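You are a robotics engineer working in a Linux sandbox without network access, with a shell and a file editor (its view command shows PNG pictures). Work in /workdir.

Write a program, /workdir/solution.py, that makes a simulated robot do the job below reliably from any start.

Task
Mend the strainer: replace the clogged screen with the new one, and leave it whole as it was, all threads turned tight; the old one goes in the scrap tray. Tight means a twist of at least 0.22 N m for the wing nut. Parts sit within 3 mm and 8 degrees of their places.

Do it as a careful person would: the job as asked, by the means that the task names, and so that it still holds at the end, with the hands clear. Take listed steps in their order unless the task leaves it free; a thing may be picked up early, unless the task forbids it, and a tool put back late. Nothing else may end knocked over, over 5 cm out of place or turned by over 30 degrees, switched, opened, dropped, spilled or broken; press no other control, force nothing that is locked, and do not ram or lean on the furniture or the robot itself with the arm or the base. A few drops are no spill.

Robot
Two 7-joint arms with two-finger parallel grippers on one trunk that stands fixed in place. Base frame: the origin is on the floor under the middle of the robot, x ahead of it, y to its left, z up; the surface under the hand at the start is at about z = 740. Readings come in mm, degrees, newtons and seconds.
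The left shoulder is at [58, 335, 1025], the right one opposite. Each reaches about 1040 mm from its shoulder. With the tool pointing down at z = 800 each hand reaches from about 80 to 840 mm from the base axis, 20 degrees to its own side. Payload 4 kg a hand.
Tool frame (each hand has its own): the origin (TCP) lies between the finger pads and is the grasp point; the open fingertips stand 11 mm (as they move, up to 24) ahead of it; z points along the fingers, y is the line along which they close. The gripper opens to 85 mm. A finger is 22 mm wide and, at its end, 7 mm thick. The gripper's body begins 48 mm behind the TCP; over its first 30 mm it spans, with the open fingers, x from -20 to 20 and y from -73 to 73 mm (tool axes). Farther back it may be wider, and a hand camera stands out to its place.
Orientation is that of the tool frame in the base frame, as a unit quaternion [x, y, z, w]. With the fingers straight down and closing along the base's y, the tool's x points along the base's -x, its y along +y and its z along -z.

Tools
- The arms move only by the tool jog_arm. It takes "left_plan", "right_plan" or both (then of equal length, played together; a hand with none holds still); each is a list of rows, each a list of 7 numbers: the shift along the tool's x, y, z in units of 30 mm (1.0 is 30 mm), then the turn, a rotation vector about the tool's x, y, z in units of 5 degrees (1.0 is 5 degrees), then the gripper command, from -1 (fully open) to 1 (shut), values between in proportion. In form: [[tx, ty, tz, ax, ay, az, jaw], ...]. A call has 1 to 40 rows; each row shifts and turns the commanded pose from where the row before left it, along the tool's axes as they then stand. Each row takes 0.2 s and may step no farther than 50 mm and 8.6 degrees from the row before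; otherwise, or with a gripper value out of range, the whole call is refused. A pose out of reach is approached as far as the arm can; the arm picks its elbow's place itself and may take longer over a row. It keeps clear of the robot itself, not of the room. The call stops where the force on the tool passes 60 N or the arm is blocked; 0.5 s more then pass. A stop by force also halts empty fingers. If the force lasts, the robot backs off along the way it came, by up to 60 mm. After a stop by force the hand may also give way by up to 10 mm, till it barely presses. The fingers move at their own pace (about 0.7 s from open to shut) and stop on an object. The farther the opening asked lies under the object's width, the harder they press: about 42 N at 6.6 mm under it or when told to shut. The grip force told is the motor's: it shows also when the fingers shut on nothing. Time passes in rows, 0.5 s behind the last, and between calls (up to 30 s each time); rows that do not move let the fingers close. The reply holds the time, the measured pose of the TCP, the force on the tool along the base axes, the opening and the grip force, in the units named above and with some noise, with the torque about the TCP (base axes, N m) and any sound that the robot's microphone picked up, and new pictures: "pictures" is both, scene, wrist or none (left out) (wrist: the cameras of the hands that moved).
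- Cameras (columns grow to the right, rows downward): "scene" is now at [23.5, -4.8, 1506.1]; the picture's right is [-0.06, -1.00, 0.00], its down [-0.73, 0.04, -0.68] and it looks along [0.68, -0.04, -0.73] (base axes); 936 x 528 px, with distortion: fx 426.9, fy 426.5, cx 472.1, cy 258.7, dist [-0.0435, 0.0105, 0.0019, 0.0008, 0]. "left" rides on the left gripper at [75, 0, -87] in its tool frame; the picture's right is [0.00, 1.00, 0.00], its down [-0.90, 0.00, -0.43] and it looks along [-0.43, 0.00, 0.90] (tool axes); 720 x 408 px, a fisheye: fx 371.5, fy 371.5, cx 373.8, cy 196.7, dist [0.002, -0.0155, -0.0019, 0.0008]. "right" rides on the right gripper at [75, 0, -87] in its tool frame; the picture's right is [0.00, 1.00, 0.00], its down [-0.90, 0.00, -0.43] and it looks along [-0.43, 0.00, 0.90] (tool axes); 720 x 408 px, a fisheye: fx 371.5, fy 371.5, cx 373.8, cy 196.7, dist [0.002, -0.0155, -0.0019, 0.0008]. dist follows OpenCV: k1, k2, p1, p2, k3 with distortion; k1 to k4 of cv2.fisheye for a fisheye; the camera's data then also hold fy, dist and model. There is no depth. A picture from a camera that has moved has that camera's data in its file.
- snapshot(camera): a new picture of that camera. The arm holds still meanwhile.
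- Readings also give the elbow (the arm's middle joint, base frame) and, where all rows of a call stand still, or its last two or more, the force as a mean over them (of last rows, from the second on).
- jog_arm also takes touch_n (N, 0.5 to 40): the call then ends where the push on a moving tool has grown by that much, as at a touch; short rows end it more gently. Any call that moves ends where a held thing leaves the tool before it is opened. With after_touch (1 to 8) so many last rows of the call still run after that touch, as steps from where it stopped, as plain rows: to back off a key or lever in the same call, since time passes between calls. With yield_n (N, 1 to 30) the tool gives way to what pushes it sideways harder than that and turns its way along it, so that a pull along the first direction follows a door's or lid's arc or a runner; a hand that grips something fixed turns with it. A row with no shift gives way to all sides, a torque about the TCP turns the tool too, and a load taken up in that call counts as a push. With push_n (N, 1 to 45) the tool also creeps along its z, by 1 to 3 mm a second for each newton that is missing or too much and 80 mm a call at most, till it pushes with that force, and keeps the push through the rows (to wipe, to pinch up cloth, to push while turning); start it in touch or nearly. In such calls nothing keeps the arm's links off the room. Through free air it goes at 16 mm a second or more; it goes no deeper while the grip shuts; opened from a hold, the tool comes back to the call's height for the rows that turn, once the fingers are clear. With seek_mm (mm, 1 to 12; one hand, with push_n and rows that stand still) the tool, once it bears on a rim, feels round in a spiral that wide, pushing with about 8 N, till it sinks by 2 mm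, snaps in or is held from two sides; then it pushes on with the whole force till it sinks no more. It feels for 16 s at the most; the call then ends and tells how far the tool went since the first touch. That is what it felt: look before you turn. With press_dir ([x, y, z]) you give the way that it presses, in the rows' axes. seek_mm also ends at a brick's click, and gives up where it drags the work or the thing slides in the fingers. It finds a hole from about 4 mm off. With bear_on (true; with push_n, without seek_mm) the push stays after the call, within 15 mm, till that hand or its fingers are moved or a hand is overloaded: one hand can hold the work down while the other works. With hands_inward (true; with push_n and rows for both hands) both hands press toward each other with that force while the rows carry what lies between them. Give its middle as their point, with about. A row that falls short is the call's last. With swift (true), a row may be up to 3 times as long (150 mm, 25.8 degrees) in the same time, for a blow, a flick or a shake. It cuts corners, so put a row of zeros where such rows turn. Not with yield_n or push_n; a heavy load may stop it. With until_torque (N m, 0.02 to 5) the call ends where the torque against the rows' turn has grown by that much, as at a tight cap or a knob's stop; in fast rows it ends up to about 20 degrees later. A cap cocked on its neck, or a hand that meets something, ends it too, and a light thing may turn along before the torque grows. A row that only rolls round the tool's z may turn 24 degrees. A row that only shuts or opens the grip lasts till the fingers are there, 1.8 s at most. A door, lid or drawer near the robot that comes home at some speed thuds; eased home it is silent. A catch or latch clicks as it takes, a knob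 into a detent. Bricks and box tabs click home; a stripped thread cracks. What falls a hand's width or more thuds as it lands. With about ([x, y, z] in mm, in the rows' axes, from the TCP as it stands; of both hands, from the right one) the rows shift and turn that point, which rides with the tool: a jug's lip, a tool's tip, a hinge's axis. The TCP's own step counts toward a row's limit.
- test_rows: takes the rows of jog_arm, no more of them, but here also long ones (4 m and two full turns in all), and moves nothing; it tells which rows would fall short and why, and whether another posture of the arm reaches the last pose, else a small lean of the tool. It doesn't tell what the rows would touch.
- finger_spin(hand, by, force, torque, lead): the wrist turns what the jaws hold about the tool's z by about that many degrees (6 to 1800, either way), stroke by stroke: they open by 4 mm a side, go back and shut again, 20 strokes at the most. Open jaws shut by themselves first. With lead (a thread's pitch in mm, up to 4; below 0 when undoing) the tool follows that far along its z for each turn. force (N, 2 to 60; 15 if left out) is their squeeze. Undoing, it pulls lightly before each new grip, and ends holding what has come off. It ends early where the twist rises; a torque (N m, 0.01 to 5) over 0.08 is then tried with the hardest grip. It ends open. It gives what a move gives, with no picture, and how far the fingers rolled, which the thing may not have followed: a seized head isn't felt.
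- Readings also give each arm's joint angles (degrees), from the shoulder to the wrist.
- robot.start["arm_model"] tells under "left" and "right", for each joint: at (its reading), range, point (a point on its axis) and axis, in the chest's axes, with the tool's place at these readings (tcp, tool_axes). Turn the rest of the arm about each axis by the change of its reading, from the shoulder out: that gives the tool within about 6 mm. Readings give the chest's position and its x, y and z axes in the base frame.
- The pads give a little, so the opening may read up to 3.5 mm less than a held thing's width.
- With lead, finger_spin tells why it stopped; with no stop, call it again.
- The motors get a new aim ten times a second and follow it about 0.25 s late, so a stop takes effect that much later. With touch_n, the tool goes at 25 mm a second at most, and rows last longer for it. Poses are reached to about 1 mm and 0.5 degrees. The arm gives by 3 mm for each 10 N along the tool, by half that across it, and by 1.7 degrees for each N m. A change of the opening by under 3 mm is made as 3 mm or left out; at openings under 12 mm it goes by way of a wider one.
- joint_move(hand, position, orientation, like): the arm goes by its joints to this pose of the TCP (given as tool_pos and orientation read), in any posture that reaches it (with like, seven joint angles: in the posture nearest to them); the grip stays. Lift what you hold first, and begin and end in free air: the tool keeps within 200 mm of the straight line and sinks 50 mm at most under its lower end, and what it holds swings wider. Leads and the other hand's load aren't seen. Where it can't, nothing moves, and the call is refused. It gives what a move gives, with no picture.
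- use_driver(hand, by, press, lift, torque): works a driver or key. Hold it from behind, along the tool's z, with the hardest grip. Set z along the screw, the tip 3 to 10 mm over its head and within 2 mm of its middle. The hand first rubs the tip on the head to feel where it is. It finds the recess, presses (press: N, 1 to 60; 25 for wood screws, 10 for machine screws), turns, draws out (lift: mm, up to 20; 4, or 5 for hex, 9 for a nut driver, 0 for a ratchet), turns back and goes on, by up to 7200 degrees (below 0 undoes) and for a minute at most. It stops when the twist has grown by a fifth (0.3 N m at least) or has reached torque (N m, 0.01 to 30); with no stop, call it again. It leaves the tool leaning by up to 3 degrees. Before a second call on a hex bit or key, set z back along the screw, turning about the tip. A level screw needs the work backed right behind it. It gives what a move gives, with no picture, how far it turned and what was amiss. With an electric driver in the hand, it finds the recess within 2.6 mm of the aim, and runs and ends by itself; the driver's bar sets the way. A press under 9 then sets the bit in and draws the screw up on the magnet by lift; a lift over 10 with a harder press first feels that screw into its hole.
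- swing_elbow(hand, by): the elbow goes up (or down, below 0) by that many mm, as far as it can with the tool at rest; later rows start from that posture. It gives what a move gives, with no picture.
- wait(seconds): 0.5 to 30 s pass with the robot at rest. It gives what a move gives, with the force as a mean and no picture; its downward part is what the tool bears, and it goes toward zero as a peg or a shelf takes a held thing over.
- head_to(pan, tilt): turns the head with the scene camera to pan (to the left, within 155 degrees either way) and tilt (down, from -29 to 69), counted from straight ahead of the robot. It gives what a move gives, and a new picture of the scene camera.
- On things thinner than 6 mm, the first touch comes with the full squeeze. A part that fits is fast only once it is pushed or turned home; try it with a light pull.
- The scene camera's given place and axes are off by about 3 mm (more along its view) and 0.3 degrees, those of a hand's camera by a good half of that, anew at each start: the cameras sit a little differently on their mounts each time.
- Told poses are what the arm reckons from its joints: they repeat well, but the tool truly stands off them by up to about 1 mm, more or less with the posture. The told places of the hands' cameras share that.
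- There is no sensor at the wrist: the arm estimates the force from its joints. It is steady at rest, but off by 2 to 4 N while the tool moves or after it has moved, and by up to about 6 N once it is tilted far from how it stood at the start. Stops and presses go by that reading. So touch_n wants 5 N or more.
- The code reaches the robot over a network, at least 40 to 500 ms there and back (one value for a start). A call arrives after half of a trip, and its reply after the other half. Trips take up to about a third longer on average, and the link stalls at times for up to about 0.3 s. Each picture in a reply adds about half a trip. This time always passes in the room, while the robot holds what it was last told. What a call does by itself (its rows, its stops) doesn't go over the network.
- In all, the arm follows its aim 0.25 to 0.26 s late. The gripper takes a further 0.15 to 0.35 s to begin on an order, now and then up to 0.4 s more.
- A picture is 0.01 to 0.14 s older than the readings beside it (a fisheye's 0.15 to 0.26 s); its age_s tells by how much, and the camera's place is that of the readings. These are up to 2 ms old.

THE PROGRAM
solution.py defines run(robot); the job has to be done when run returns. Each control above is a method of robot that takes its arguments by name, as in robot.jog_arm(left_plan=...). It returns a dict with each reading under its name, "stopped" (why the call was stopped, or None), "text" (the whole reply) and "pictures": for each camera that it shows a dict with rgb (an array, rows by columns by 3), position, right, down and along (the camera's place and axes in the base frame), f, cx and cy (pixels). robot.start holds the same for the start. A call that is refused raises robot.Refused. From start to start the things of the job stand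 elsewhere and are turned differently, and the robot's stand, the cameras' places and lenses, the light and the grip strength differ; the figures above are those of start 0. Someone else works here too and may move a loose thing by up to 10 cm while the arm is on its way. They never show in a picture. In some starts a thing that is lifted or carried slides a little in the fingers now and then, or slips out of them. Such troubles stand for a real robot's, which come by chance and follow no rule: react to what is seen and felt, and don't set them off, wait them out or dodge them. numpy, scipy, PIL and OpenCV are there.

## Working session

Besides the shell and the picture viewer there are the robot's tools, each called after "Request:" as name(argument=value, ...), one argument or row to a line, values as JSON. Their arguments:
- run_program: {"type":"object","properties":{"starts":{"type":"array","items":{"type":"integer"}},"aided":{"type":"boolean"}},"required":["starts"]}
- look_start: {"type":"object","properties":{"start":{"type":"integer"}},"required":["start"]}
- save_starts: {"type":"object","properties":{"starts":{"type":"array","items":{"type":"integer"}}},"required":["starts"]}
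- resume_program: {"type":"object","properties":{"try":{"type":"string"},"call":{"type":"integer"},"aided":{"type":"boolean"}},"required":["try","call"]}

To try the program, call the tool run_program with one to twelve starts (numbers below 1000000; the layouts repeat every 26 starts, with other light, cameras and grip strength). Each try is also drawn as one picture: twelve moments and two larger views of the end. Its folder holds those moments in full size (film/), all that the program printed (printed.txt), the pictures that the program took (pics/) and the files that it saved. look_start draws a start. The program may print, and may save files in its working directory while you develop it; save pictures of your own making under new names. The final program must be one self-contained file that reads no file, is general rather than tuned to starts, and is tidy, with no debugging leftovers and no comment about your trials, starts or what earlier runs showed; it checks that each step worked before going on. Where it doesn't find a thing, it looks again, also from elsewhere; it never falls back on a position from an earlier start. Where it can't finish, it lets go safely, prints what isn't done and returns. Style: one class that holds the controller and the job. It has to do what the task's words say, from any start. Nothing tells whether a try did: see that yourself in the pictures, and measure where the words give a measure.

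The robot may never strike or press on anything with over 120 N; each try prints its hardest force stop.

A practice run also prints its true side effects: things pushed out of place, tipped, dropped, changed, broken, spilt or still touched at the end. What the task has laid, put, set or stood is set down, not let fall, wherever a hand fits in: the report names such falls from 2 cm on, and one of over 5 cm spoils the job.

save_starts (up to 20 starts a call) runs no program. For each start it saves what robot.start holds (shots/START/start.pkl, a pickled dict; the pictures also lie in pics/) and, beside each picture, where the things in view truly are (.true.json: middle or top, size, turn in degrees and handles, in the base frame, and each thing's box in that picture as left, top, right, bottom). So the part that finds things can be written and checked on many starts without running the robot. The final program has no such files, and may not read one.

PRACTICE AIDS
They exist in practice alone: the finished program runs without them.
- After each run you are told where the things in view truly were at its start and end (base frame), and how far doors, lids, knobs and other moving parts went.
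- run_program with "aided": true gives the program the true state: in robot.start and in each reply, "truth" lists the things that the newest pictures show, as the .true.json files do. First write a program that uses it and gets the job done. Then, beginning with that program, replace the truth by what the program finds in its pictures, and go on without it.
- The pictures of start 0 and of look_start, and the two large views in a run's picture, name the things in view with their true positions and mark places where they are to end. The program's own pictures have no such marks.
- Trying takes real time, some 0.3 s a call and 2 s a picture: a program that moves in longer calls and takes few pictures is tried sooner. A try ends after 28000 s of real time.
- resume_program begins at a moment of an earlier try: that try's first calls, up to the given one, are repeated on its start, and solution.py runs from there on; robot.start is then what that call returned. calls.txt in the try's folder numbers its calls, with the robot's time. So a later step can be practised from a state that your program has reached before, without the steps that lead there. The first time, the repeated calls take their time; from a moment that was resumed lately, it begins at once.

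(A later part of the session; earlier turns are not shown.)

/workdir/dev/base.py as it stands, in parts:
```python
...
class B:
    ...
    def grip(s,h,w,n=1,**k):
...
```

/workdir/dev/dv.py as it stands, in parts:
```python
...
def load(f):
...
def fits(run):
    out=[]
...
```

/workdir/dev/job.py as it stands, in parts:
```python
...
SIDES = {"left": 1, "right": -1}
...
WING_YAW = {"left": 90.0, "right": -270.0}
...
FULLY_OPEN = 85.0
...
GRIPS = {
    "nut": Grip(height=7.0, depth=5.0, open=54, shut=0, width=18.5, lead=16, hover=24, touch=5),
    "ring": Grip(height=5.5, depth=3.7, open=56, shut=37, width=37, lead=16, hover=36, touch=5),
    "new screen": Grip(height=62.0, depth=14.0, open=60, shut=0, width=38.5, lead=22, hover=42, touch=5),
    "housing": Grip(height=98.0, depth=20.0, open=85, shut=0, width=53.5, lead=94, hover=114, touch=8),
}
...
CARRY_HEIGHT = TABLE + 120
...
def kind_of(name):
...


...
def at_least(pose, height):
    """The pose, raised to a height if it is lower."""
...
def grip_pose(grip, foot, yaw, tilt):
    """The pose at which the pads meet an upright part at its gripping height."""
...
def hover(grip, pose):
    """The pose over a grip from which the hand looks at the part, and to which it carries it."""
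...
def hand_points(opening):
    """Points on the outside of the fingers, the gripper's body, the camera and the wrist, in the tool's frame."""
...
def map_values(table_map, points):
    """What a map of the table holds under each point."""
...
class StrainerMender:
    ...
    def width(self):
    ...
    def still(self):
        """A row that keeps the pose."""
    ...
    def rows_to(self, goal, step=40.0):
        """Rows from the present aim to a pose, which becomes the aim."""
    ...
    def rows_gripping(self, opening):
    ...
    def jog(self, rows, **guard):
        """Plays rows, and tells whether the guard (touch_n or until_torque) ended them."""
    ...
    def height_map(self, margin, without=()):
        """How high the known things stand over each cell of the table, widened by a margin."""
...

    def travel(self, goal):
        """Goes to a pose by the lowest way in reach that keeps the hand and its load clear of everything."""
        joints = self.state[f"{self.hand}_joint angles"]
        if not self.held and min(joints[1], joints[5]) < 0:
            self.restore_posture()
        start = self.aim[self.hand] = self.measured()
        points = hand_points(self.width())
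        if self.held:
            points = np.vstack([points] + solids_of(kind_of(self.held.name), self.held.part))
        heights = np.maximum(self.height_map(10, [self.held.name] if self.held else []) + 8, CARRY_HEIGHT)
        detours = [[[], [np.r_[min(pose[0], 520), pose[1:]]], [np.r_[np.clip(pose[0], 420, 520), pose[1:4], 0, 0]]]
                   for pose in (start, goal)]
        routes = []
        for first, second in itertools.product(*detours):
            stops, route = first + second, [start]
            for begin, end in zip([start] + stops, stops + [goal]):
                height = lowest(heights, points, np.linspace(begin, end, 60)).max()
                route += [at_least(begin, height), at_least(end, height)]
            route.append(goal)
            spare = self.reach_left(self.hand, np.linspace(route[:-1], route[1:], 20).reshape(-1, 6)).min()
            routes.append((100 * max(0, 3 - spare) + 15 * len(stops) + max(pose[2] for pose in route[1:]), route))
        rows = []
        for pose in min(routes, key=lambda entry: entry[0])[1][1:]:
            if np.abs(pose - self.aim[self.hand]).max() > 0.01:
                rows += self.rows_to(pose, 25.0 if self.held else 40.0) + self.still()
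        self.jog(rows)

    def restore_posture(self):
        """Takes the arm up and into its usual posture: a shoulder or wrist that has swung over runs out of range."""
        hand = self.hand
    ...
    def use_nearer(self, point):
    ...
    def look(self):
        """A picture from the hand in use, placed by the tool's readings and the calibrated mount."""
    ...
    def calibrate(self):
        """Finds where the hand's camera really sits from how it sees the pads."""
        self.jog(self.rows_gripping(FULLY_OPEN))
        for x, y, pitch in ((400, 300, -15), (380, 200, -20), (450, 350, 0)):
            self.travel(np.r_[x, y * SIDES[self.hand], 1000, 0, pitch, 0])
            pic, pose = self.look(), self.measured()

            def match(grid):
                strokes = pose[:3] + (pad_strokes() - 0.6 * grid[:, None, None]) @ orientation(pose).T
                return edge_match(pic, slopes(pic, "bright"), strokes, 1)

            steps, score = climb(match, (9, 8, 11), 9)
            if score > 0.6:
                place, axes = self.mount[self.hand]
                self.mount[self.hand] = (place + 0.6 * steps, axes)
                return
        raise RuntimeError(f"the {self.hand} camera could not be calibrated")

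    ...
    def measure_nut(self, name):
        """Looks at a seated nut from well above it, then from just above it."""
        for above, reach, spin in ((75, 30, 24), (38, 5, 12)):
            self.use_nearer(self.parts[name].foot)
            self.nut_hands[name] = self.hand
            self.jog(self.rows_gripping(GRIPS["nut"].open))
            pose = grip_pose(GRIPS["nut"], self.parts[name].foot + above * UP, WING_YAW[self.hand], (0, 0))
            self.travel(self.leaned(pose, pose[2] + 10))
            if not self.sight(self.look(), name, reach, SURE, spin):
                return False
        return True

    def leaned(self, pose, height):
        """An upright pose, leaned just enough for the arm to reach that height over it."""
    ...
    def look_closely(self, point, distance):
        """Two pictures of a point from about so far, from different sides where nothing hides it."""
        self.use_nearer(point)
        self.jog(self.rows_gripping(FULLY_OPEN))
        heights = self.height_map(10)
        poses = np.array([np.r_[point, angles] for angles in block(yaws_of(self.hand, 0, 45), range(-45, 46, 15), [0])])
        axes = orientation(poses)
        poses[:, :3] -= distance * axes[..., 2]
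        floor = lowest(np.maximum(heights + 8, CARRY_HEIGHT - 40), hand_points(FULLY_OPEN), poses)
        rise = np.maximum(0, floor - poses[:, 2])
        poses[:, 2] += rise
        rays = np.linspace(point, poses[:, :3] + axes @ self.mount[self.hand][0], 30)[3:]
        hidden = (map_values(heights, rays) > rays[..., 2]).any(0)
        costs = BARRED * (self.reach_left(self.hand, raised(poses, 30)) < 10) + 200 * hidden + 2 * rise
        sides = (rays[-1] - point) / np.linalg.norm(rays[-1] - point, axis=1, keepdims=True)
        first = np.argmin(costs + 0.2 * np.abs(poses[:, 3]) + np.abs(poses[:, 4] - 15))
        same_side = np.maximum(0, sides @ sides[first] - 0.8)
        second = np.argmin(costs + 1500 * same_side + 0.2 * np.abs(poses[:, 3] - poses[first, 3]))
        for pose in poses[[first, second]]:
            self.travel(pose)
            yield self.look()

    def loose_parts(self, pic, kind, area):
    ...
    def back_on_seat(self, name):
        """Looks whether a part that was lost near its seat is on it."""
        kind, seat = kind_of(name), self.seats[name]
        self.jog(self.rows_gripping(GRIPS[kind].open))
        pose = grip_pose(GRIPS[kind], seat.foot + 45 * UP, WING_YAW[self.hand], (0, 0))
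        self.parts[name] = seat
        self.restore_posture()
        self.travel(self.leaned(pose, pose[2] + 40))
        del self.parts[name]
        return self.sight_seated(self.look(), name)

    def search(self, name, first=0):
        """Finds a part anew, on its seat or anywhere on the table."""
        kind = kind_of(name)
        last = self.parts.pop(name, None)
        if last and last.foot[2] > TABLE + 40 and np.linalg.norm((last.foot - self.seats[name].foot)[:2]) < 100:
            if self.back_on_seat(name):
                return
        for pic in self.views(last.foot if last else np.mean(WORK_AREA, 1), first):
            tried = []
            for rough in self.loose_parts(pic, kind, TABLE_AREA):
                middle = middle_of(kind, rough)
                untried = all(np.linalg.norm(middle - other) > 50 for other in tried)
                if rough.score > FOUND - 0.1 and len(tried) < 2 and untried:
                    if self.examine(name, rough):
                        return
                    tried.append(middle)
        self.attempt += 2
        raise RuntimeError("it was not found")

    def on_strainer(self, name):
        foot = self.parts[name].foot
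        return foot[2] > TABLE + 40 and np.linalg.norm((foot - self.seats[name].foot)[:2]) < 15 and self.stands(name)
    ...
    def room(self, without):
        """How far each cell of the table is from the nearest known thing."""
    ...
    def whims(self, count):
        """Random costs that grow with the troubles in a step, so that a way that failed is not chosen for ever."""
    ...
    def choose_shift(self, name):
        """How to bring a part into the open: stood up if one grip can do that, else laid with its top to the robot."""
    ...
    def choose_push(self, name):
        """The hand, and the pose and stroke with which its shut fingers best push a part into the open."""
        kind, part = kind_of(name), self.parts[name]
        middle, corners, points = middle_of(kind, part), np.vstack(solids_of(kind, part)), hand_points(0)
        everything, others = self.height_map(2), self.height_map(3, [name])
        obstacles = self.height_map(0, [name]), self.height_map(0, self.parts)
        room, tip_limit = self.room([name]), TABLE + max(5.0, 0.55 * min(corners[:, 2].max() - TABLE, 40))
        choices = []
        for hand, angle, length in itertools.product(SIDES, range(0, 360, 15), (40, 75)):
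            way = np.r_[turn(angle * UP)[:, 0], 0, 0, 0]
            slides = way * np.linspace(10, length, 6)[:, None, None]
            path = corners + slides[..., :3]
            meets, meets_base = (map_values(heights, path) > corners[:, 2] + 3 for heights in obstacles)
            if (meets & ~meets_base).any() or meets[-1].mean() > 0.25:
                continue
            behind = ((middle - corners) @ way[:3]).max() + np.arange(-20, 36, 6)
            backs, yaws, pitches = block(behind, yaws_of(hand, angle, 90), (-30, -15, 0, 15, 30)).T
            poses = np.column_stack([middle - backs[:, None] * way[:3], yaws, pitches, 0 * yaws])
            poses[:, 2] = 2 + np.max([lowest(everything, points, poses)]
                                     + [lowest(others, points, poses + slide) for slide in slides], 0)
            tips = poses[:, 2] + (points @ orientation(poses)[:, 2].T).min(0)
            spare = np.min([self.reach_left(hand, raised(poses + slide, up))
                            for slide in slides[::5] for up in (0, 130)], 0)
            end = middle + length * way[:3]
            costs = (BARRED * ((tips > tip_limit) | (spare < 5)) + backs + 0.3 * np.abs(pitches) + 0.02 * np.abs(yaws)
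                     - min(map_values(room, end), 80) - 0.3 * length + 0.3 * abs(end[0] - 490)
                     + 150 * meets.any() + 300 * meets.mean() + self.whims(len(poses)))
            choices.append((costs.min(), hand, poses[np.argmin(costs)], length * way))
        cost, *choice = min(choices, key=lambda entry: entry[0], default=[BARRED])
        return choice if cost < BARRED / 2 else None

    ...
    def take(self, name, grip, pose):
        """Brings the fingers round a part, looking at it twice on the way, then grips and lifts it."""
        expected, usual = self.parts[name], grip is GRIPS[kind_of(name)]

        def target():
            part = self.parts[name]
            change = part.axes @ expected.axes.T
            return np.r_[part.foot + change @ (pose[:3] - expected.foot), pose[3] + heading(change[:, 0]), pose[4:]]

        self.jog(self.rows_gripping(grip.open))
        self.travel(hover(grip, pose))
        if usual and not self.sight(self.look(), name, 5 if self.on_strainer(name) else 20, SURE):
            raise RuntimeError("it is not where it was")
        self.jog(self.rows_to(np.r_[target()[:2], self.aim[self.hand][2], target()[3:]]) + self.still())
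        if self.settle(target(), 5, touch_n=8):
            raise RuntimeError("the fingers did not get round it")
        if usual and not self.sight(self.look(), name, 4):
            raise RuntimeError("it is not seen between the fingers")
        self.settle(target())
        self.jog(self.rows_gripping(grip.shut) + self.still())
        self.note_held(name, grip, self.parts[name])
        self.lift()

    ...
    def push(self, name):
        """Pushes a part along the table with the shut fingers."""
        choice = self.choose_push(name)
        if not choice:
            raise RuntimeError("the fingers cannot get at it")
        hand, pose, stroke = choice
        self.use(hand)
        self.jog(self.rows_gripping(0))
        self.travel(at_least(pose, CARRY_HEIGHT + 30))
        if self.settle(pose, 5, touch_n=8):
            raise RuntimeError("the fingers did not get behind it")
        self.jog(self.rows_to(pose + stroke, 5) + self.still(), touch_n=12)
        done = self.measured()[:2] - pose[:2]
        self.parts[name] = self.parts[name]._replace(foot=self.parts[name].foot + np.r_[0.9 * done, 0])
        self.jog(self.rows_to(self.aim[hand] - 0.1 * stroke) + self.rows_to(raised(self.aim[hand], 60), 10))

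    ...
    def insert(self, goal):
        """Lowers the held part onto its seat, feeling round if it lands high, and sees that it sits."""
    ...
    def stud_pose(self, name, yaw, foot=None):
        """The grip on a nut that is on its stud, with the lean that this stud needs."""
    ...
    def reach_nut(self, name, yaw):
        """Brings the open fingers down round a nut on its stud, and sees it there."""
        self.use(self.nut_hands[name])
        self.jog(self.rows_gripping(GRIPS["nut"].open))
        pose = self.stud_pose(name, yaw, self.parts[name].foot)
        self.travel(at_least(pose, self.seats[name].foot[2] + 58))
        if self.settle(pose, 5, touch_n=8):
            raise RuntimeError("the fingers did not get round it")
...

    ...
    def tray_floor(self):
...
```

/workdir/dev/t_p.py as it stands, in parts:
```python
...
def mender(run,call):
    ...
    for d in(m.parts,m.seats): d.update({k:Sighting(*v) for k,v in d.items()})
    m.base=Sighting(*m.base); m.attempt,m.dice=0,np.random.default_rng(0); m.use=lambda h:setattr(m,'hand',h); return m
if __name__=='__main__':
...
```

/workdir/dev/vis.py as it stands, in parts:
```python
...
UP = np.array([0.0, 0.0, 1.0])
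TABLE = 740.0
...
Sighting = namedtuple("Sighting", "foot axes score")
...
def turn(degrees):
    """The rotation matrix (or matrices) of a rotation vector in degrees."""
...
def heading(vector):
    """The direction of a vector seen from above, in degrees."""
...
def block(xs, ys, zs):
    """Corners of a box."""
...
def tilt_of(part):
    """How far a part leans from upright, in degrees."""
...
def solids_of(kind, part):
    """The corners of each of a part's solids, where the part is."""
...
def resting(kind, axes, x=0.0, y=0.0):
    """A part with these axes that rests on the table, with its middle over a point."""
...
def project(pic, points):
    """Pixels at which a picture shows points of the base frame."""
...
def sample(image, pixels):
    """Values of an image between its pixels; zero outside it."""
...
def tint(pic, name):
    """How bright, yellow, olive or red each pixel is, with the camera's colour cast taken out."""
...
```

```bash
cd /workdir; for s in 164 166; do R=runs/037_start$s; echo == $s; grep -nE 'DROP|^STATE|Trouble|Not done|^AT' $R/log.txt | cut -c1-130 | awk 'NR>8' | head -48; done
```

```text
== 164
150:STATE 124
235:AT #203 wing nut [519.0, -161.0, 752.0] yaw -91.0 tilt 0
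237:STATE 203
254:DROP ('housing', 'set_aside') 4 14
257:Trouble with the housing: practice drop.
262:AT #216 screen gasket [630.0, -10.0, 871.0] yaw -90.0 tilt 0
263:AT #216 strainer housing [477.0, -10.0, 766.0] yaw -89.0 tilt 89
264:AT #216 clogged screen [630.0, -10.0, 835.0] yaw -90.0 tilt 0
308:AT #242 strainer housing [434.0, -8.0, 795.0] yaw -157.0 tilt 0
319:STATE 246
338:DROP ('ring', 'set_aside') 5 23
341:Trouble with the ring: practice drop.
347:AT #262 screen gasket [583.0, 51.0, 750.0] yaw -107.0 tilt 16
394:AT #277 screen gasket [580.0, 39.0, 751.0] yaw -96.0 tilt 21
433:AT #290 screen gasket [581.0, 50.0, 750.0] yaw -88.0 tilt 16
434:AT #290 clogged screen [639.0, -12.0, 839.0] yaw -88.0 tilt 12
475:AT #305 screen gasket [580.0, 39.0, 751.0] yaw -69.0 tilt 21
516:AT #320 screen gasket [578.0, 50.0, 749.0] yaw -57.0 tilt 16
554:AT #332 screen gasket [579.0, 38.0, 751.0] yaw -35.0 tilt 20
594:AT #346 screen gasket [581.0, 52.0, 750.0] yaw -26.0 tilt 16
604:STATE 349
614:Trouble with the old screen: it is not where it was.
766:Trouble with the old screen: it was not found.
899:Trouble with the old screen: it was not found.
1048:Trouble with the old screen: it was not found.
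1049:STATE 618
1050:Not done: scrap the old screen, fit the new screen, fit the ring, fit the housing, screw on the left nut, screw on the right 
== 166
143:STATE 117
231:DROP ('right nut', 'set_aside') 20 30
234:Trouble with the right nut: practice drop.
239:AT #203 wing nut [537.0, -145.0, 752.0] yaw -65.0 tilt 0
253:STATE 209
273:DROP ('housing', 'set_aside') 2 13
276:Trouble with the housing: practice drop.
281:AT #225 strainer housing [353.0, 11.0, 766.0] yaw -105.0 tilt 89
282:AT #225 clogged screen [640.0, -9.0, 839.0] yaw -93.0 tilt 14
283:AT #225 screen gasket [650.0, -8.0, 874.0] yaw -102.0 tilt 14
323:AT #247 strainer housing [411.0, 20.0, 795.0] yaw 176.0 tilt 0
334:STATE 251
346:Trouble with the ring: it is not where it was.
439:AT #325 screen gasket [654.0, -7.0, 873.0] yaw -101.0 tilt 18
446:Trouble with the ring: it was not found.
542:Trouble with the ring: it was not found.
636:Trouble with the ring: it was not found.
637:STATE 457
638:Not done: set aside the ring, scrap the old screen, fit the new screen, fit the ring, fit the housing, screw on the left nut, 
```

```bash
cd /workdir; R=runs/037_start164; sed -n 338,440p $R/log.txt | cut -c1-210
```

```text
DROP ('ring', 'set_aside') 5 23
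  #258 671.0 travel<bring r10 [520.2 -10.1 907.4 -44.9  -0.2  -0.1] d=[  9.8 279.8  21.6  -0. ] F=[-0.4, -0.3, 0.1] Tz=0.01 w=60.4 g=0.0 J=[14, 47, -40, 72, 30, 71, 79] ['heard: thud']
!! bring practice drop
Trouble with the ring: practice drop.
== 671.0 let_go
  #259 671.9 let_go<g r1 [520.2 -10.1 907.3 -44.9  -0.2  -0.1] d=[ 0.   0.  -0.1  0. ] F=[-0.3, -0.2, 0.0] Tz=0.01 w=60.4 g=0.2 J=[14, 47, -40, 72, 30, 71, 79] 
  #260 673.4 let_go<g r4 [519.9  -9.7 937.8 -44.9  -0.3   0. ] d=[-0.3  0.4  0.4  0. ] F=[-0.2, -0.6, -0.7] Tz=-0.02 w=60.4 g=0.0 J=[14, 45, -41, 69, 28, 75, 80] 
== 673.4 search ring
  #261 676.9 travel<park r14 [ 381.7 -481.  1079.7  -44.9   -0.1   -0. ] d=[ 1.7 -1.  -0.3  0. ] F=[-0.1, 0.2, 0.5] Tz=-0.01 w=60.4 g=0.0 J=[-64, 10, -47, 92, 7, 80, 152] 
AT #262 screen gasket [583.0, 51.0, 750.0] yaw -107.0 tilt 16
SCAN pic 50 ring 0.71*0.80@[583  53 744]t0h0 0.71*0.81@[573  52 760]t90h103 0.67*0.82@[574  52 760]t90h-79 0.47*0.77@[577  44 760]t90h-154 T=[583.0, 51.0, 750.0] z[738.0, 762.0] yaw -107.0 tilt 16
== 676.9 examine ring
  #263 679.3 look_closely<examine l1 [ 378.9  479.8 1080.2   -0.1   -0.1    0.2] d=[-1.1 -0.2  0.2  0. ] F=[0.2, -0.1, -1.2] Tz=-0.1 w=85.2 g=0.0 J=[-84, 26, -87, 92, 26, 86, 175] 
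  #264 683.3 travel<look_closely l16 [548.9  52.1 870.2   0.3  14.9  -0.2] d=[-0.2 -0.6  0.6  0.3] F=[0.2, -0.4, -0.8] Tz=0.05 w=85.2 g=0.0 J=[5, 47, -51, 91, 56, 57, 104] 
  #266 688.2 travel<look_closely l20 [628.9  98.5 857.2  44.8 -29.9   0.1] d=[ 0.5  0.   0.5 -0.2] F=[1.1, -0.3, -0.6] Tz=-0.08 w=85.2 g=0.0 J=[-1, 73, -53, 36, 22, 94, 109] 
SCAN pic 52 ring 0.73*0.89@[586  51 744]t0h0 0.67*0.90@[576  51 760]t90h-81 0.67*0.90@[576  51 760]t90h99 0.37*0.79@[574  50 760]t90h-51 T=[583.0, 51.0, 750.0] z[738.0, 762.0] yaw -107.0 tilt 16
LOOSE ring 0.73->0.71 mid=[583.  51. 749.] tilt=14 h=1 xz=0.17
LOOSE ring 0.67->0.46 mid=[576.  51. 760.] tilt=90 h=-79 xz=0.00
SCAN pic 52 ring 0.77*0.92@[582  50 744]t0h0 0.25*0.80@[576  50 760]t90h-77 0.25*0.80@[576  50 760]t90h103 0.24*0.93@[581  66 760]t90h-135 T=[583.0, 51.0, 750.0] z[738.0, 762.0] yaw -107.0 tilt 16
LOOSE ring 0.77->0.71 mid=[583.  51. 749.] tilt=15 h=1 xz=0.16
LOOSE ring 0.25->0.46 mid=[576.  51. 760.] tilt=90 h=-79 xz=0.00
  #268 697.0 restore_posture<examine l6 [ 627.5   97.9 1005.2   44.8  -29.9   -0.2] d=[ -1.4  -0.6 -74.8   0. ] F=[0.7, 0.8, -2.2] Tz=0.01 w=85.2 g=0.1 J=[7, 66, -35, 11, 4, 117, 110] ['left hand out of reach, 
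  #269 JOINT_MOVE [-15.4, 12.2, -45.5, 79.2, 8.6, 92.2, 150.7] None
EXAM ring 0.71 [582.7  50.6 749.3] t15 h1 T=[583.0, 51.0, 750.0] z[738.0, 762.0] yaw -107.0 tilt 16
== 700.9 shift ring
== 700.9 choose_shift ring
== 700.9 free_spot ring
   -> [530.7 279.3 745. ]
== 700.9 free_spot ring
   -> [530.7 279.3 745. ]
== 700.9 choose_shift ring
== 700.9 free_spot ring
   -> [520.7 129.3 745. ]
== 700.9 free_spot ring
   -> [540.7 169.3 745. ]
== 700.9 choose_shift ring
== 700.9 free_spot ring
   -> [550.7 279.3 745. ]
== 700.9 free_spot ring
   -> [550.7 279.3 745. ]
== 700.9 choose_shift ring
== 700.9 free_spot ring
   -> [480.7  29.3 745. ]
== 700.9 free_spot ring
   -> [480.7 -20.7 745. ]
== 700.9 push ring
== 700.9 choose_push ring
   -> push left [596.6 102.7 768.  -15.   15.   -0. ] [-10.4 -38.6   0.    0.    0.    0. ]
  #270 705.0 push<g l1 [ 410.1  200.1 1140.1    0.2   -0.2   -0.1] d=[ 0.3 -0.2 -0.1  0. ] F=[1.2, -0.6, -0.3] Tz=-0.05 w=0.0 g=24.7 J=[-15, 12, -45, 79, 8, 92, 150] 
  #271 707.7 travel<push l10 [596.8 102.  890.4 -15.4  15.1   0.4] d=[ 0.2 -0.7  0.4 -0.4] F=[-0.4, -1.0, -0.2] Tz=0.01 w=0.0 g=25.3 J=[2, 41, -36, 88, 37, 47, 142] 
  #272 713.6 settle<push l26 [596.5 102.9 768.5 -15.3  15.3   0.4] d=[-0.1  0.2  0.5 -0.3] F=[1.6, -1.3, -0.2] Tz=0.11 w=0.0 g=25.1 J=[8, 50, -27, 93, 47, 31, 132] 
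  #273 716.1 push<g l9 [587.3  68.4 769.7 -15.1  15.2   0.7] d=[ 1.1  4.4  1.7 -0.1] F=[1.9, 6.3, 2.7] Tz=-0.08 w=0.0 g=24.7 J=[12, 50, -26, 92, 47, 33, 128] 
  #274 718.1 push<g l7 [587.2  67.8 829.  -15.4  15.3   0.4] d=[-0.1 -0.1  1.  -0.4] F=[0.1, -1.6, -2.5] Tz=-0.14 w=0.0 g=25.0 J=[9, 46, -31, 90, 43, 40, 133] 
== 718.1 examine ring
  #275 719.8 look_closely<examine l1 [587.4  67.9 828.9 -15.4  15.3   0.4] d=[ 0.1  0.   0.9 -0.4] F=[0.1, -1.7, -1.6] Tz=-0.13 w=84.8 g=0.0 J=[9, 46, -31, 90, 43, 40, 134] 
  #276 723.0 travel<look_closely l12 [550.2  -4.4 874.7  45.2  14.8  -0.3] d=[-0.4 -0.5  0.3  0.2] F=[1.1, 0.3, -0.8] Tz=-0.14 w=84.8 g=0.1 J=[34, 47, -15, 70, 28, 65, 77] 
AT #277 screen gasket [580.0, 39.0, 751.0] yaw -96.0 tilt 21
  #278 727.9 travel<look_closely l20 [573.6 112.1 840.8  90.  -44.7   0.5] d=[-0.7  0.8 -0.1  0. ] F=[2.2, -1.6, -3.1] Tz=-0.24 w=84.8 g=0.1 J=[-23, 57, -42, 90, -15, 40, 100] 
SCAN pic 54 ring 0.74*1.00@[576  34 760]t90h-12 0.74*1.00@[576  34 760]t90h168 0.70*0.97@[583  42 744]t0h0 0.31*0.79@[580  28 760]t90h-107 T=[580.0, 39.0, 751.0] z[738.0, 764.0] yaw -96.0 tilt 21
LOOSE ring 0.74->0.47 mid=[578.  36. 760.] tilt=91 h=-18 xz=-0.00
LOOSE ring 0.74->0.47 mid=[578.  36. 760.] tilt=89 h=163 xz=0.00
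SCAN pic 54 ring 0.78*0.89@[580  36 744]t0h0 0.33*0.86@[580  48 760]t90h1 0.33*0.86@[580  48 760]t90h-179 0.33*0.62@[576  37 760]t90h-32 T=[580.0, 39.0, 751.0] z[738.0, 764.0] yaw -96.0 tilt 21
LOOSE ring 0.78->0.71 mid=[580.  38. 751.] tilt=20 h=1 xz=0.32
LOOSE ring 0.33->0.20 mid=[580.  48. 760.] tilt=90 h=-4 xz=0.00
  #280 734.8 restore_posture<examine l6 [ 573.9  112.  1081.1   90.1  -44.6    0.4] d=[ 0.3 -0.1  1.1  0.1] F=[1.0, -1.1, -3.3] Tz=-0.07 w=84.8 g=0.1 J=[-23, 37, -44, 74, -19, 68, 84] 
  #281 JOINT_MOVE [-16.0, 12.4, -46.8, 79.3, 9.1, 92.2, 150.2] None
EXAM ring 0.71 [580.2  38.1 751. ] t20 h1 T=[580.0, 39.0, 751.0] z[738.0, 764.0] yaw -96.0 tilt 21
== 739.0 shift ring
== 739.0 choose_shift ring
== 739.0 free_spot ring
   -> [531.5 279.6 746.7]
== 739.0 free_spot ring
   -> [531.5 279.6 746.7]
== 739.0 choose_shift ring
== 739.0 free_spot ring
   -> [521.5 129.6 746.7]
== 739.0 free_spot ring
   -> [521.5 149.6 746.7]
== 739.0 choose_shift ring
== 739.0 free_spot ring
   -> [481.5  29.6 746.7]
== 739.0 free_spot ring
   -> [481.5 -40.4 746.7]
== 739.0 push ring
== 739.0 choose_push ring
   -> push left [553.3  -8.4 777.8  60.   30.    0. ] [20.  34.6  0.   0.   0.   0. ]
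  #282 743.8 push<g l1 [ 409.8  200.  1139.9    0.1    0.     0.1] d=[ 0.1  0.2 -0.3  0.1] F=[1.4, -0.4, -1.3] Tz=-0.15 w=0.0 g=20.1 J=[-16, 12, -46, 79, 9, 92, 150] 
  #283 747.1 travel<push l13 [552.8  -8.7 889.9  59.9  29.9  -0.2] d=[-0.5 -0.3 -0.1 -0.1] F=[0.4, 1.2, 1.6] Tz=-0.1 w=0.0 g=20.2 J=[40, 54, -18, 58, 42, 84, 56] 
  #284 752.6 settle<push l24 [553.3  -8.7 778.9  59.9  29.9  -0.2] d=[-0.  -0.3  1.1 -0.1] F=[1.0, -0.6, 0.4] Tz=0.15 w=0.0 g=20.0 J=[41, 62, -16, 62, 44, 73, 49] 
  #285 753.8 settle<push l2 [553.2  -8.5 778.1  59.9  29.9  -0.2] d=[-0.1 -0.1  0.3 -0.1] F=[0.7, -0.5, 0.6] Tz=0.1 w=0.0 g=20.2 J=[41, 62, -16, 62, 44, 73, 49] 
  #286 756.2 push<g l9 [573.   24.8 780.4  59.8  29.8  -0.3] d=[-0.3 -1.4  2.6 -0.2] F=[-1.7, -2.6, 3.7] Tz=0.02 w=0.0 g=20.9 J=[37, 61, -16, 66, 45, 70, 51] 
  #287 758.3 push<g l7 [570.8  22.7 838.6  59.8  29.7  -0.1] d=[-0.5 -0.1  0.8 -0.2] F=[-0.1, -1.2, 0.0] Tz=-0.01 w=0.0 g=19.8 J=[37, 56, -17, 64, 43, 76, 54] 
== 758.3 examine ring
  #288 760.2 look_closely<examine l1 [570.8  22.7 838.5  59.8  29.7  -0.1] d=[-0.5 -0.1  0.7 -0.2] F=[-0.6, 0.4, 0.0] Tz=-0.04 w=85.2 g=0.2 J=[37, 56, -17, 64, 43, 76, 54] 
  #289 764.1 travel<look_closely l16 [564.2  67.3 876.2   0.1  15.1   0.3] d=[-0.2 -0.7  0.1  0.1] F=[1.4, -1.3, -0.1] Tz=-0.07 w=85.2 g=0.0 J=[9, 42, -38, 89, 45, 51, 114] 
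AT #290 screen gasket [581.0, 50.0, 750.0] yaw -88.0 tilt 16
AT #290 clogged screen [639.0, -12.0, 839.0] yaw -88.0 tilt 12
  #291 770.3 travel<look_closely l26 [598.5 159.6 842.3  89.7 -45.3  -0.1] d=[ 0.6  0.  -0.2 -0.3] F=[0.9, -2.4, -2.4] Tz=-0.15 w=85.2 g=0.1 J=[-31, 62, -49, 84, -3, 45, 94] 
SCAN pic 56 ring 0.76*0.91@[583  50 744]t0h0 0.43*0.71@[574  51 760]t90h78 0.43*0.71@[574  51 760]t90h-102 0.32*0.83@[578  47 760]t90h38 T=[581.0, 50.0, 750.0] z[738.0, 762.0] yaw -88.0 tilt 16
LOOSE ring 0.76->0.72 mid=[581.  50. 749.] tilt=14 h=1 xz=0.16
LOOSE ring 0.43->0.51 mid=[577.  50. 758.] tilt=126 h=88 xz=0.03
SCAN pic 56 ring 0.76*0.78@[580  47 744]t0h0 0.43*0.64@[582  57 760]t90h162 0.43*0.64@[582  57 760]t90h-18 0.37*0.67@[579  52 760]t90h-48 T=[581.0, 50.0, 750.0] z[738.0, 762.0] yaw -88.0 tilt 16
LOOSE ring 0.76->0.72 mid=[581.  50. 749.] tilt=14 h=1 xz=0.15
```

```bash
cd /workdir; cp dev/job.py dev/job_v4.py; cp dev/vis.py dev/vis_v4.py; cat > dev/t_t.py <<'E'
import pickle,numpy as np,sys,glob,os
exec(open('/workdir/dev/vis.py').read())
np.set_printoptions(precision=2,suppress=True,linewidth=200)
for run in sorted(glob.glob('/workdir/runs/0[23]*_*')):
    if not os.path.exists(run+'/scans.pkl'): continue
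    try:
        F=pickle.load(open(run+'/fits.pkl','rb')); S=pickle.load(open(run+'/scans.pkl','rb'))
        st=sorted(glob.glob(run+'/state_*.pkl'),key=lambda s:int(s.split('_')[-1][:-4]))
        tray=Sighting(*pickle.load(open(st[-1],'rb'))['parts']['tray'])
    except Exception: continue
    floor=tray.foot+block(np.linspace(-60,60,25),np.linspace(-40,40,17),[25])@tray.axes.T
    out=[]; seen=set()
    for n,cam,T,who in [(f[1],f[2],f[7],f[0]+f[3]) for f in F]+[(s[0],s[1],s[5],'scan') for s in S]:
        if n in seen or not n or cam['model']!='fisheye': continue
        seen.add(n); d=cam['position']-tray.foot
        if np.hypot(*d[:2])>0.5*d[2]: continue
        px=project(cam,floor)
        if (px<0).any() or (px>(720,408)).any() or px[:,1].max()>250: continue
        if not os.path.exists(f'{run}/mine/{n}.jpg'): continue
        pic=dict(cam,rgb=cv2.imread(f'{run}/mine/{n}.jpg')[...,::-1]); r=sample(tint(pic,'yellow')/(tint(pic,'bright')+10),px)
        c=[t for t in T if 'clogged' in t['name'] and 'centre' in t]
        near=bool(c) and np.linalg.norm(np.array(c[0]['centre'][:2])-tray.foot[:2])<60
        if near and c[0]['centre'][2]>800 or who=='sighttray': continue
        out.append(f"{n}{('L' if c[0]['tilt']>45 else 'S') if near else ''}:{(r<0.7*np.percentile(r,75)).mean():.2f}")
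    if out: print(os.path.basename(run),*out[:12])
E
python3 dev/t_t.py
```

```text
025_start113 40:0.00 65S:0.44
028_start125 60:0.00
028_start126 89S:0.27 107S:0.27 151S:0.60 266S:0.63
028_start129 58:0.83
029_start133 79S:0.22 95S:0.24 130S:0.27 165S:0.27
029_start139 41:0.00 61S:0.28 67S:0.29 69S:0.46
037_start163 75L:0.32 78L:0.33
037_start165 41:0.00 75S:0.44
```

```bash
cd /workdir; python3 - <<'E'
p='dev/job.py'; s=open(p).read()
def rep(a,b,n=1):
    global s
    assert s.count(a)==n,(s.count(a),a)
    s=s.replace(a,b)
rep('''    def travel(self, goal):
        """Goes to a pose by the lowest way in reach that keeps the hand and its load clear of everything."""
''','''    def travel(self, goal, opening=None):
        """Goes to a pose by the lowest way in reach that keeps the hand and its load clear of everything.

        The fingers change to a new opening only when the hand has risen clear.
        """
''')
rep('''        points = hand_points(self.width())
        if self.held:
''','''        opening = self.opening[self.hand] if opening is None else opening
        points = hand_points(self.width())
        if self.held:
''')
rep('''            points = np.vstack([points] + solids_of(kind_of(self.held.name), self.held.part))
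''','''            points = np.vstack([points] + solids_of(kind_of(self.held.name), self.held.part))
        else:
            points = np.vstack([points, hand_points(opening)])
''')
rep('''                rows += self.rows_to(pose, 25.0 if self.held else 40.0) + self.still()
        self.jog(rows)
''','''                rows += self.rows_to(pose, 25.0 if self.held else 40.0) + self.still()
            if opening != self.opening[self.hand]:
                rows += self.rows_gripping(opening)
        self.jog(rows)
''')
rep('''        self.jog(self.rows_gripping(FULLY_OPEN))
        for x, y, pitch in ((400, 300, -15), (380, 200, -20), (450, 350, 0)):
            self.travel(np.r_[x, y * SIDES[self.hand], 1000, 0, pitch, 0])
''','''        for x, y, pitch in ((400, 300, -15), (380, 200, -20), (450, 350, 0)):
            self.travel(np.r_[x, y * SIDES[self.hand], 1000, 0, pitch, 0], FULLY_OPEN)
''')
rep('''            self.jog(self.rows_gripping(GRIPS["nut"].open))
            pose = grip_pose(GRIPS["nut"], self.parts[name].foot + above * UP, WING_YAW[self.hand], (0, 0))
            self.travel(self.leaned(pose, pose[2] + 10))
''','''            pose = grip_pose(GRIPS["nut"], self.parts[name].foot + above * UP, WING_YAW[self.hand], (0, 0))
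            self.travel(self.leaned(pose, pose[2] + 10), GRIPS["nut"].open)
''')
rep('''        self.use_nearer(point)
        self.jog(self.rows_gripping(FULLY_OPEN))
''','''        self.use_nearer(point)
''')
rep('''            self.travel(pose)
            yield self.look()
''','''            self.travel(pose, FULLY_OPEN)
            yield self.look()
''')
rep('''        self.jog(self.rows_gripping(GRIPS[kind].open))
        pose = grip_pose(GRIPS[kind], seat.foot + 45 * UP''','''        pose = grip_pose(GRIPS[kind], seat.foot + 45 * UP''')
rep('''        self.travel(self.leaned(pose, pose[2] + 40))
''','''        self.travel(self.leaned(pose, pose[2] + 40), GRIPS[kind].open)
''')
rep('''        self.jog(self.rows_gripping(grip.open))
        self.travel(hover(grip, pose))
''','''        self.travel(hover(grip, pose), grip.open)
''')
rep('''        self.jog(self.rows_gripping(0))
        self.travel(at_least(pose, CARRY_HEIGHT + 30))
''','''        self.travel(at_least(pose, CARRY_HEIGHT + 30), 0)
''')
rep('''        self.jog(self.rows_gripping(GRIPS["nut"].open))
        pose = self.stud_pose(name, yaw, self.parts[name].foot)
        self.travel(at_least(pose, self.seats[name].foot[2] + 58))
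''','''        pose = self.stud_pose(name, yaw, self.parts[name].foot)
        self.travel(at_least(pose, self.seats[name].foot[2] + 58), GRIPS["nut"].open)
''')
# push limit by the rear side
rep('''        room, tip_limit = self.room([name]), TABLE + max(5.0, 0.55 * min(corners[:, 2].max() - TABLE, 40))
        choices = []
''','''        room, choices = self.room([name]), []
''')
rep('''            behind = ((middle - corners) @ way[:3]).max() + np.arange(-20, 36, 6)
''','''            back = (middle - corners) @ way[:3]
            rear = corners[back > back.max() - 10, 2]
            tip_limit = rear.min() + max(5.0, 0.55 * min(np.ptp(rear), 40))
            behind = back.max() + np.arange(-20, 36, 6)
''')
# screen in the tray
rep('''    def search(self, name, first=0):
        """Finds a part anew, on its seat or anywhere on the table."""
''','''    def tray_filled(self):
        """Looks whether something as large as a screen covers the yellow of the tray's floor."""
        tray = self.parts["tray"]
        pic = next(self.look_closely(tray.foot, 170))
        floor = tray.foot + block(range(-60, 61, 5), range(-40, 41, 5), [25]) @ tray.axes.T
        yellow = sample(tint(pic, "yellow") / (tint(pic, "bright") + 10), project(pic, floor))
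        return 0.15 < np.mean(yellow < 0.7 * np.percentile(yellow, 75)) < 0.6

    def search(self, name, first=0):
        """Finds a part anew, on its seat or anywhere on the table; the old screen may also lie in the tray."""
''')
rep('''                    tried.append(middle)
        self.attempt += 2
''','''                    tried.append(middle)
        if name == "old screen" and self.tray_filled():
            self.parts[name] = self.tray_floor()
            return
        self.attempt += 2
''')
open(p,'w').write(s)
E
grep -n "rows_gripping" dev/job.py; python3 dev/t_p.py 40 2>&1 | cut -c1-600
```

```text
259:    def rows_gripping(self, opening):
349:                rows += self.rows_gripping(opening)
769:        self.jog(self.rows_gripping(grip.shut) + self.still())
885:        self.jog(self.rows_gripping(grip.open) + self.still()
940:        self.jog(self.rows_gripping(max(self.opening[self.hand], opening)))
971:        return self.rows_gripping(GRIPS["nut"].shut)
988:            self.jog(self.rows_to(stroke_end) + self.still() + self.rows_gripping(GRIPS["nut"].open)
1008:            self.jog(self.rows_gripping(GRIPS["nut"].open) + self.rows_rolling(home - WING_LAG) + self.still())
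left nut 118 {'U17:-60:40': 8, 'U17:40:-60': 11, 'sU17:-60:40': 1, 'NU17:-60:40': 2, 'PsU17:40:-60': 1, 'sU17:40:-60': 10, 'NsU17:40:-60': 3, 'NU17:40:-60': 1, 'PU17:40:-60': 2, 'PPU17:40:-60': 1} 26
left nut 0 {'': 21, 'Ps': 2, 's': 17} 14
housing 90 {'U58:10:-78': 23, 'PU58:10:-78': 3, 'PPU58:10:-78': 2, 'NU58:10:-78': 2, 'sU58:10:-78': 5, 'PNU58:10:-78': 3, 'U58:0:-80': 2} 37
housing 182.5 {'sU58:10:-80': 2, 'sU66:10:-80': 32, 'sU66:20:-70': 1, 'ssU66:10:-80': 5} 26
new screen 90 {'sU55:30:-60': 8, 'U55:30:-60': 12, 'PU25:-50:40': 2, 'U55:-50:40': 4, 'U40:-40:40': 1, 'sU25:-40:40': 1, 'PU55:30:-60': 1, 'U25:30:-60': 2, 'U25:-50:40': 2, 'U40:-50:40': 1, 'U25:-40:40': 3, 'NU55:30:-60': 1, 'PU25:30:-60': 1, 'U40:30:-60': 1} 32
ring 0 {'': 23, 's': 16, 'Ns': 1} 6
```

```bash
cd /workdir; grep -nE "EXAM|Trouble|^STATE|DROP" runs/037_start168/log.txt | tail -22 | cut -c1-170 | head -12; cat > dev/t_u.py <<'E'
import sys; sys.path.insert(0,'/workdir/dev')
from t_p import *
import glob
m=mender('037_start164',246); print(m.base.foot, heading(m.base.axes[:,0]))
ax=turn((15*np.cos(0.9)*1,15*np.sin(0.9),0))
for ax in (turn((-14,-5,0)),turn((-10,-10,0)),turn((-5,-14,0))):
    m.parts['ring']=Sighting(np.array([582.7,50.6,749.3])-4.5*ax[:,2],ax,1)
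    print(ax[:,2]*100,m.choose_shift('ring'),m.choose_push('ring'))
rng=np.random.default_rng(1)
m=mender('037_start164',203); m.parts.pop('housing'); C=collections.Counter()
for name in ('left nut',):
  for i in range(40):
    while True:
        own=np.r_[rng.uniform(-50,50),rng.uniform(-38,38),0]; xy=(m.base.foot+m.base.axes@own)[:2]
        p=resting('nut',turn(rng.uniform(0,360)*UP)@turn((rng.choice([0,118]),0,0)),*xy); p=p._replace(foot=p.foot+15*UP)
        if map_values(m.height_map(0,[name]),np.vstack(solids_of('nut',p))).max()<TABLE+16: break
    m.parts[name]=p; c=m.choose_shift(name); q=None if c else m.choose_push(name)
    C['s' if c else 'P' if q else 'X']+=1
    if not c: print(own[:2],round(tilt_of(p)),q and (m.base.axes.T@q[2][:3]))
print(C)
E
python3 dev/t_u.py
```

```text
785:STATE 557
802:DROP ('right nut', 'install') 11 15
805:Trouble with the right nut: practice drop.
830:EXAM right nut 0.60 [611.4 -93.  749.5] t93 h99 T=[617.0, -91.0, 749.0] z[735.0, 763.0] yaw -83.0 tilt 90
841:Trouble with the right nut: the fingers cannot get at it.
859:EXAM right nut 0.58 [611.6 -92.2 749.4] t92 h99 T=[617.0, -91.0, 749.0] z[735.0, 763.0] yaw -83.0 tilt 90
870:Trouble with the right nut: the fingers cannot get at it.
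888:EXAM right nut 0.59 [611.1 -92.6 749.5] t93 h100 T=[617.0, -91.0, 749.0] z[735.0, 763.0] yaw -83.0 tilt 90
899:Trouble with the right nut: the fingers cannot get at it.
917:EXAM right nut 0.60 [611.1 -92.8 749.5] t93 h98 T=[617.0, -91.0, 749.0] z[735.0, 763.0] yaw -83.0 tilt 90
928:Trouble with the right nut: the fingers cannot get at it.
946:EXAM right nut 0.60 [611.  -92.5 749.5] t93 h98 T=[617.0, -91.0, 749.0] z[735.0, 763.0] yaw -83.0 tilt 90
[630. -10. 740.] 90.10610478332617Traceback (most recent call last):
  File "/workdir/dev/t_u.py", line 8, in <module>
    print(ax[:,2]*100,m.choose_shift('ring'),m.choose_push('ring'))
                      ~~~~~~~~~~~~~~^^^^^^^^
  File "<string>", line 682, in choose_shift
  File "<string>", line 618, in free_spot
AttributeError: 'StrainerMender' object has no attribute 'held'
```

```bash
cd /workdir; sed -i 's/m.attempt,m.dice=0,np.random.default_rng(0); m.use/m.held=None; m.attempt,m.dice=0,np.random.default_rng(0); m.use/' dev/t_p.py; python3 dev/t_u.py; sed -n 806,830p runs/037_start168/log.txt | grep -E "SCAN|AT" | cut -c1-120;  python3 - <<'E'
import pickle; S=pickle.load(open('/workdir/runs/037_start168/state_557.pkl','rb')); print(S['base'])
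E
```

```text
[630. -10. 740.] 90.10610478332617
[-9. 24. 97.] None ['left', array([597., 103., 768., -15.,  15.,  -0.]), array([-10., -39.,   0.,   0.,   0.,   0.])]
[-17.  17.  97.] None ['left', array([597., 103., 768., -15.,  15.,  -0.]), array([-10., -39.,   0.,   0.,   0.,   0.])]
[-24.   9.  97.] None ['left', array([597., 102., 768., -15.,  15.,  -0.]), array([-10., -39.,   0.,   0.,   0.,   0.])]
[-23. -37.] 0 None
[ 33. -33.] 0 None
[ 44. -36.] 118 None
[-48. -32.] 0 None
[ 34. -34.] 118 None
[ 48. -38.] 0 None
[-46. -31.] 118 None
[ 40. -31.] 118 None
[27. 34.] 0 None
[42. 33.] 118 None
[ 46. -32.] 118 None
[ 42. -33.] 118 None
[ 47. -37.] 118 None
[-35. -33.] 0 None
[-32. -35.] 0 None
[24. 35.] 0 None
[ 40. -35.] 118 None
[28. 35.] 0 None
[41. 31.] 118 None
[ 31. -32.] 118 None
[-38. -36.] 0 None
[ 39. -31.] 118 None
[ 30. -36.] 0 None
[42. 37.] 0 [-40.   0.   0.]
[33. 34.] 0 None
[ 37. -28.] 0 None
[ 41. -35.] 118 None
[-36.  32.] 0 None
[-32. -30.] 118 None
[-45. -29.] 0 None
[40. 31.] 0 None
[-46. -37.] 118 None
[ 43. -36.] 0 None
[-38. -37.] 0 None
[44. 28.] 0 None
Counter({'X': 34, 's': 5, 'P': 1})
AT #575 wing nut [617.0, -91.0, 749.0] yaw -83.0 tilt 90
SCAN pic 107 nut 0.68*0.78@[608 -92 750]t90h91 0.67*0.75@[612 -91 746]t0h90 0.65*0.74@[610 -94 751]t118h93 0.57*0.77@[ 6
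SCAN pic 109 nut 0.69*0.87@[609 -92 750]t90h92 0.61*0.85@[613 -92 746]t0h90 0.59*0.88@[609 -93 751]t118h97 0.46*0.89@[ 6
SCAN pic 109 nut 0.48*0.99@[613 -95 750]t90h101 0.46*1.00@[608 -88 751]t118h54 0.46*0.77@[625 -97 750]t90h149 0.40*0.81@
(array([629.950064, -11.51424 , 740.      ]), array([[-0.0025644 , -0.99999671,  0.        ],
       [ 0.99999671, -0.0025644 ,  0.        ],
       [ 0.        ,  0.        ,  1.        ]]), 1.0)
```

```bash
cd /workdir; python3 - <<'E'
p='dev/job.py'; s=open(p).read()
def rep(a,b,n=1):
    global s
    assert s.count(a)==n,(s.count(a),a)
    s=s.replace(a,b)
rep('''        for hand, angle, length in itertools.product(SIDES, range(0, 360, 15), (40, 75)):
            way = np.r_[turn(angle * UP)[:, 0], 0, 0, 0]
''','''        for hand, angle, length, aside in itertools.product(SIDES, range(0, 360, 15), (40, 75), (0, 0.85, -0.85)):
            way, across = np.r_[turn(angle * UP)[:, 0], 0, 0, 0], turn(angle * UP)[:, 1]
''')
rep('''            poses = np.column_stack([middle - backs[:, None] * way[:3], yaws, pitches, 0 * yaws])
''','''            target = middle + aside * np.ptp(corners @ across) / 2 * across
            poses = np.column_stack([target - backs[:, None] * way[:3], yaws, pitches, 0 * yaws])
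''')
rep('''                     + 150 * meets.any() + 300 * meets.mean() + self.whims(len(poses)))
''','''                     + 150 * meets.any() + 300 * meets.mean() + 120 * abs(aside) + self.whims(len(poses)))
''')
open(p,'w').write(s)
E
cat > dev/t_u.py <<'E'
import sys; sys.path.insert(0,'/workdir/dev')
from t_p import *
m=mender('037_start168',557)
ax=turn(98*UP)@turn((93,0,0)); m.parts['right nut']=Sighting(np.array([611.1,-92.6,749.5])-6*ax[:,2],ax,1)
t=time.time(); print(m.choose_shift('right nut'),m.choose_push('right nut'),time.time()-t)
rng=np.random.default_rng(int(sys.argv[1]))
m=mender('037_start164',203); C=collections.Counter(); name='left nut'; m.parts.pop('housing')
for i in range(14):
    while True:
        own=np.r_[rng.uniform(-105,105),rng.uniform(-70,70),0]; xy=(m.base.foot+m.base.axes@own)[:2]
        p=resting('nut',turn(rng.uniform(0,360)*UP)@turn((rng.choice([0,118,90]),0,0)),*xy)
        c=(np.vstack(solids_of('nut',p))-m.base.foot)@m.base.axes
        if not ((abs(c[:,0])<58)&(abs(c[:,1])<44)).any(): break
    m.parts[name]=p; c=m.choose_shift(name); q=None if c else m.choose_push(name)
    C['s' if c else 'P' if q else 'X']+=1
    if not c: print(own[:2],round(tilt_of(p)),round(heading(m.base.axes.T@p.axes[:,0])),q and ((m.base.axes.T@(q[1][:3]-m.base.foot))[:3],(m.base.axes.T@q[2][:3])[:2]))
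print(C)
E
nproc; for i in 1 2 3; do python3 dev/t_u.py $i > /tmp/u$i.txt & done; wait; cat /tmp/u[123].txt
```

```text
2
None None 12.42225694656372
[-73.  -2.] 90 -128 None
[ 70. -61.] 118 -153 (array([ 36., -70.,  26.]), array([72., 19.]))
[88. 27.] 118 90 (array([75., 43., 40.]), array([72., 19.]))
[-79.  33.] 90 -22 (array([-107.,   21.,   37.]), array([38., 65.]))
[  1. -68.] 118 88 (array([-13., -64.,  37.]), array([ 72., -20.]))
[-61.  57.] 90 -84 (array([-50.,  57.,  34.]), array([-75.,   0.]))
Counter({'s': 8, 'P': 5, 'X': 1})
None None 11.814103603363037
[-69. -45.] 0 127 (array([-89., -43.,  39.]), array([-38., -65.]))
[-81. -67.] 118 -150 (array([-63., -86.,  36.]), array([-53.,  53.]))
[ 57. -61.] 118 -24 (array([ 21., -61.,  32.]), array([75., -0.]))
[ 24. -58.] 0 2 (array([ 62., -58.,  41.]), array([-40.,   0.]))
Counter({'s': 10, 'P': 4})
None None 10.459841966629028
[-87. -37.] 90 -162 (array([-106.,  -16.,   28.]), array([ -0., -75.]))
[-85.  -9.] 118 82 None
[-71.  33.] 118 -49 (array([-50.,  50.,  38.]), array([-75.,   0.]))
[-70.  65.] 90 134 (array([-73.,  52.,  34.]), array([20., 72.]))
[98. 29.] 90 -13 (array([117.,   9.,  37.]), array([ 0., 75.]))
Counter({'s': 9, 'P': 4, 'X': 1})
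```

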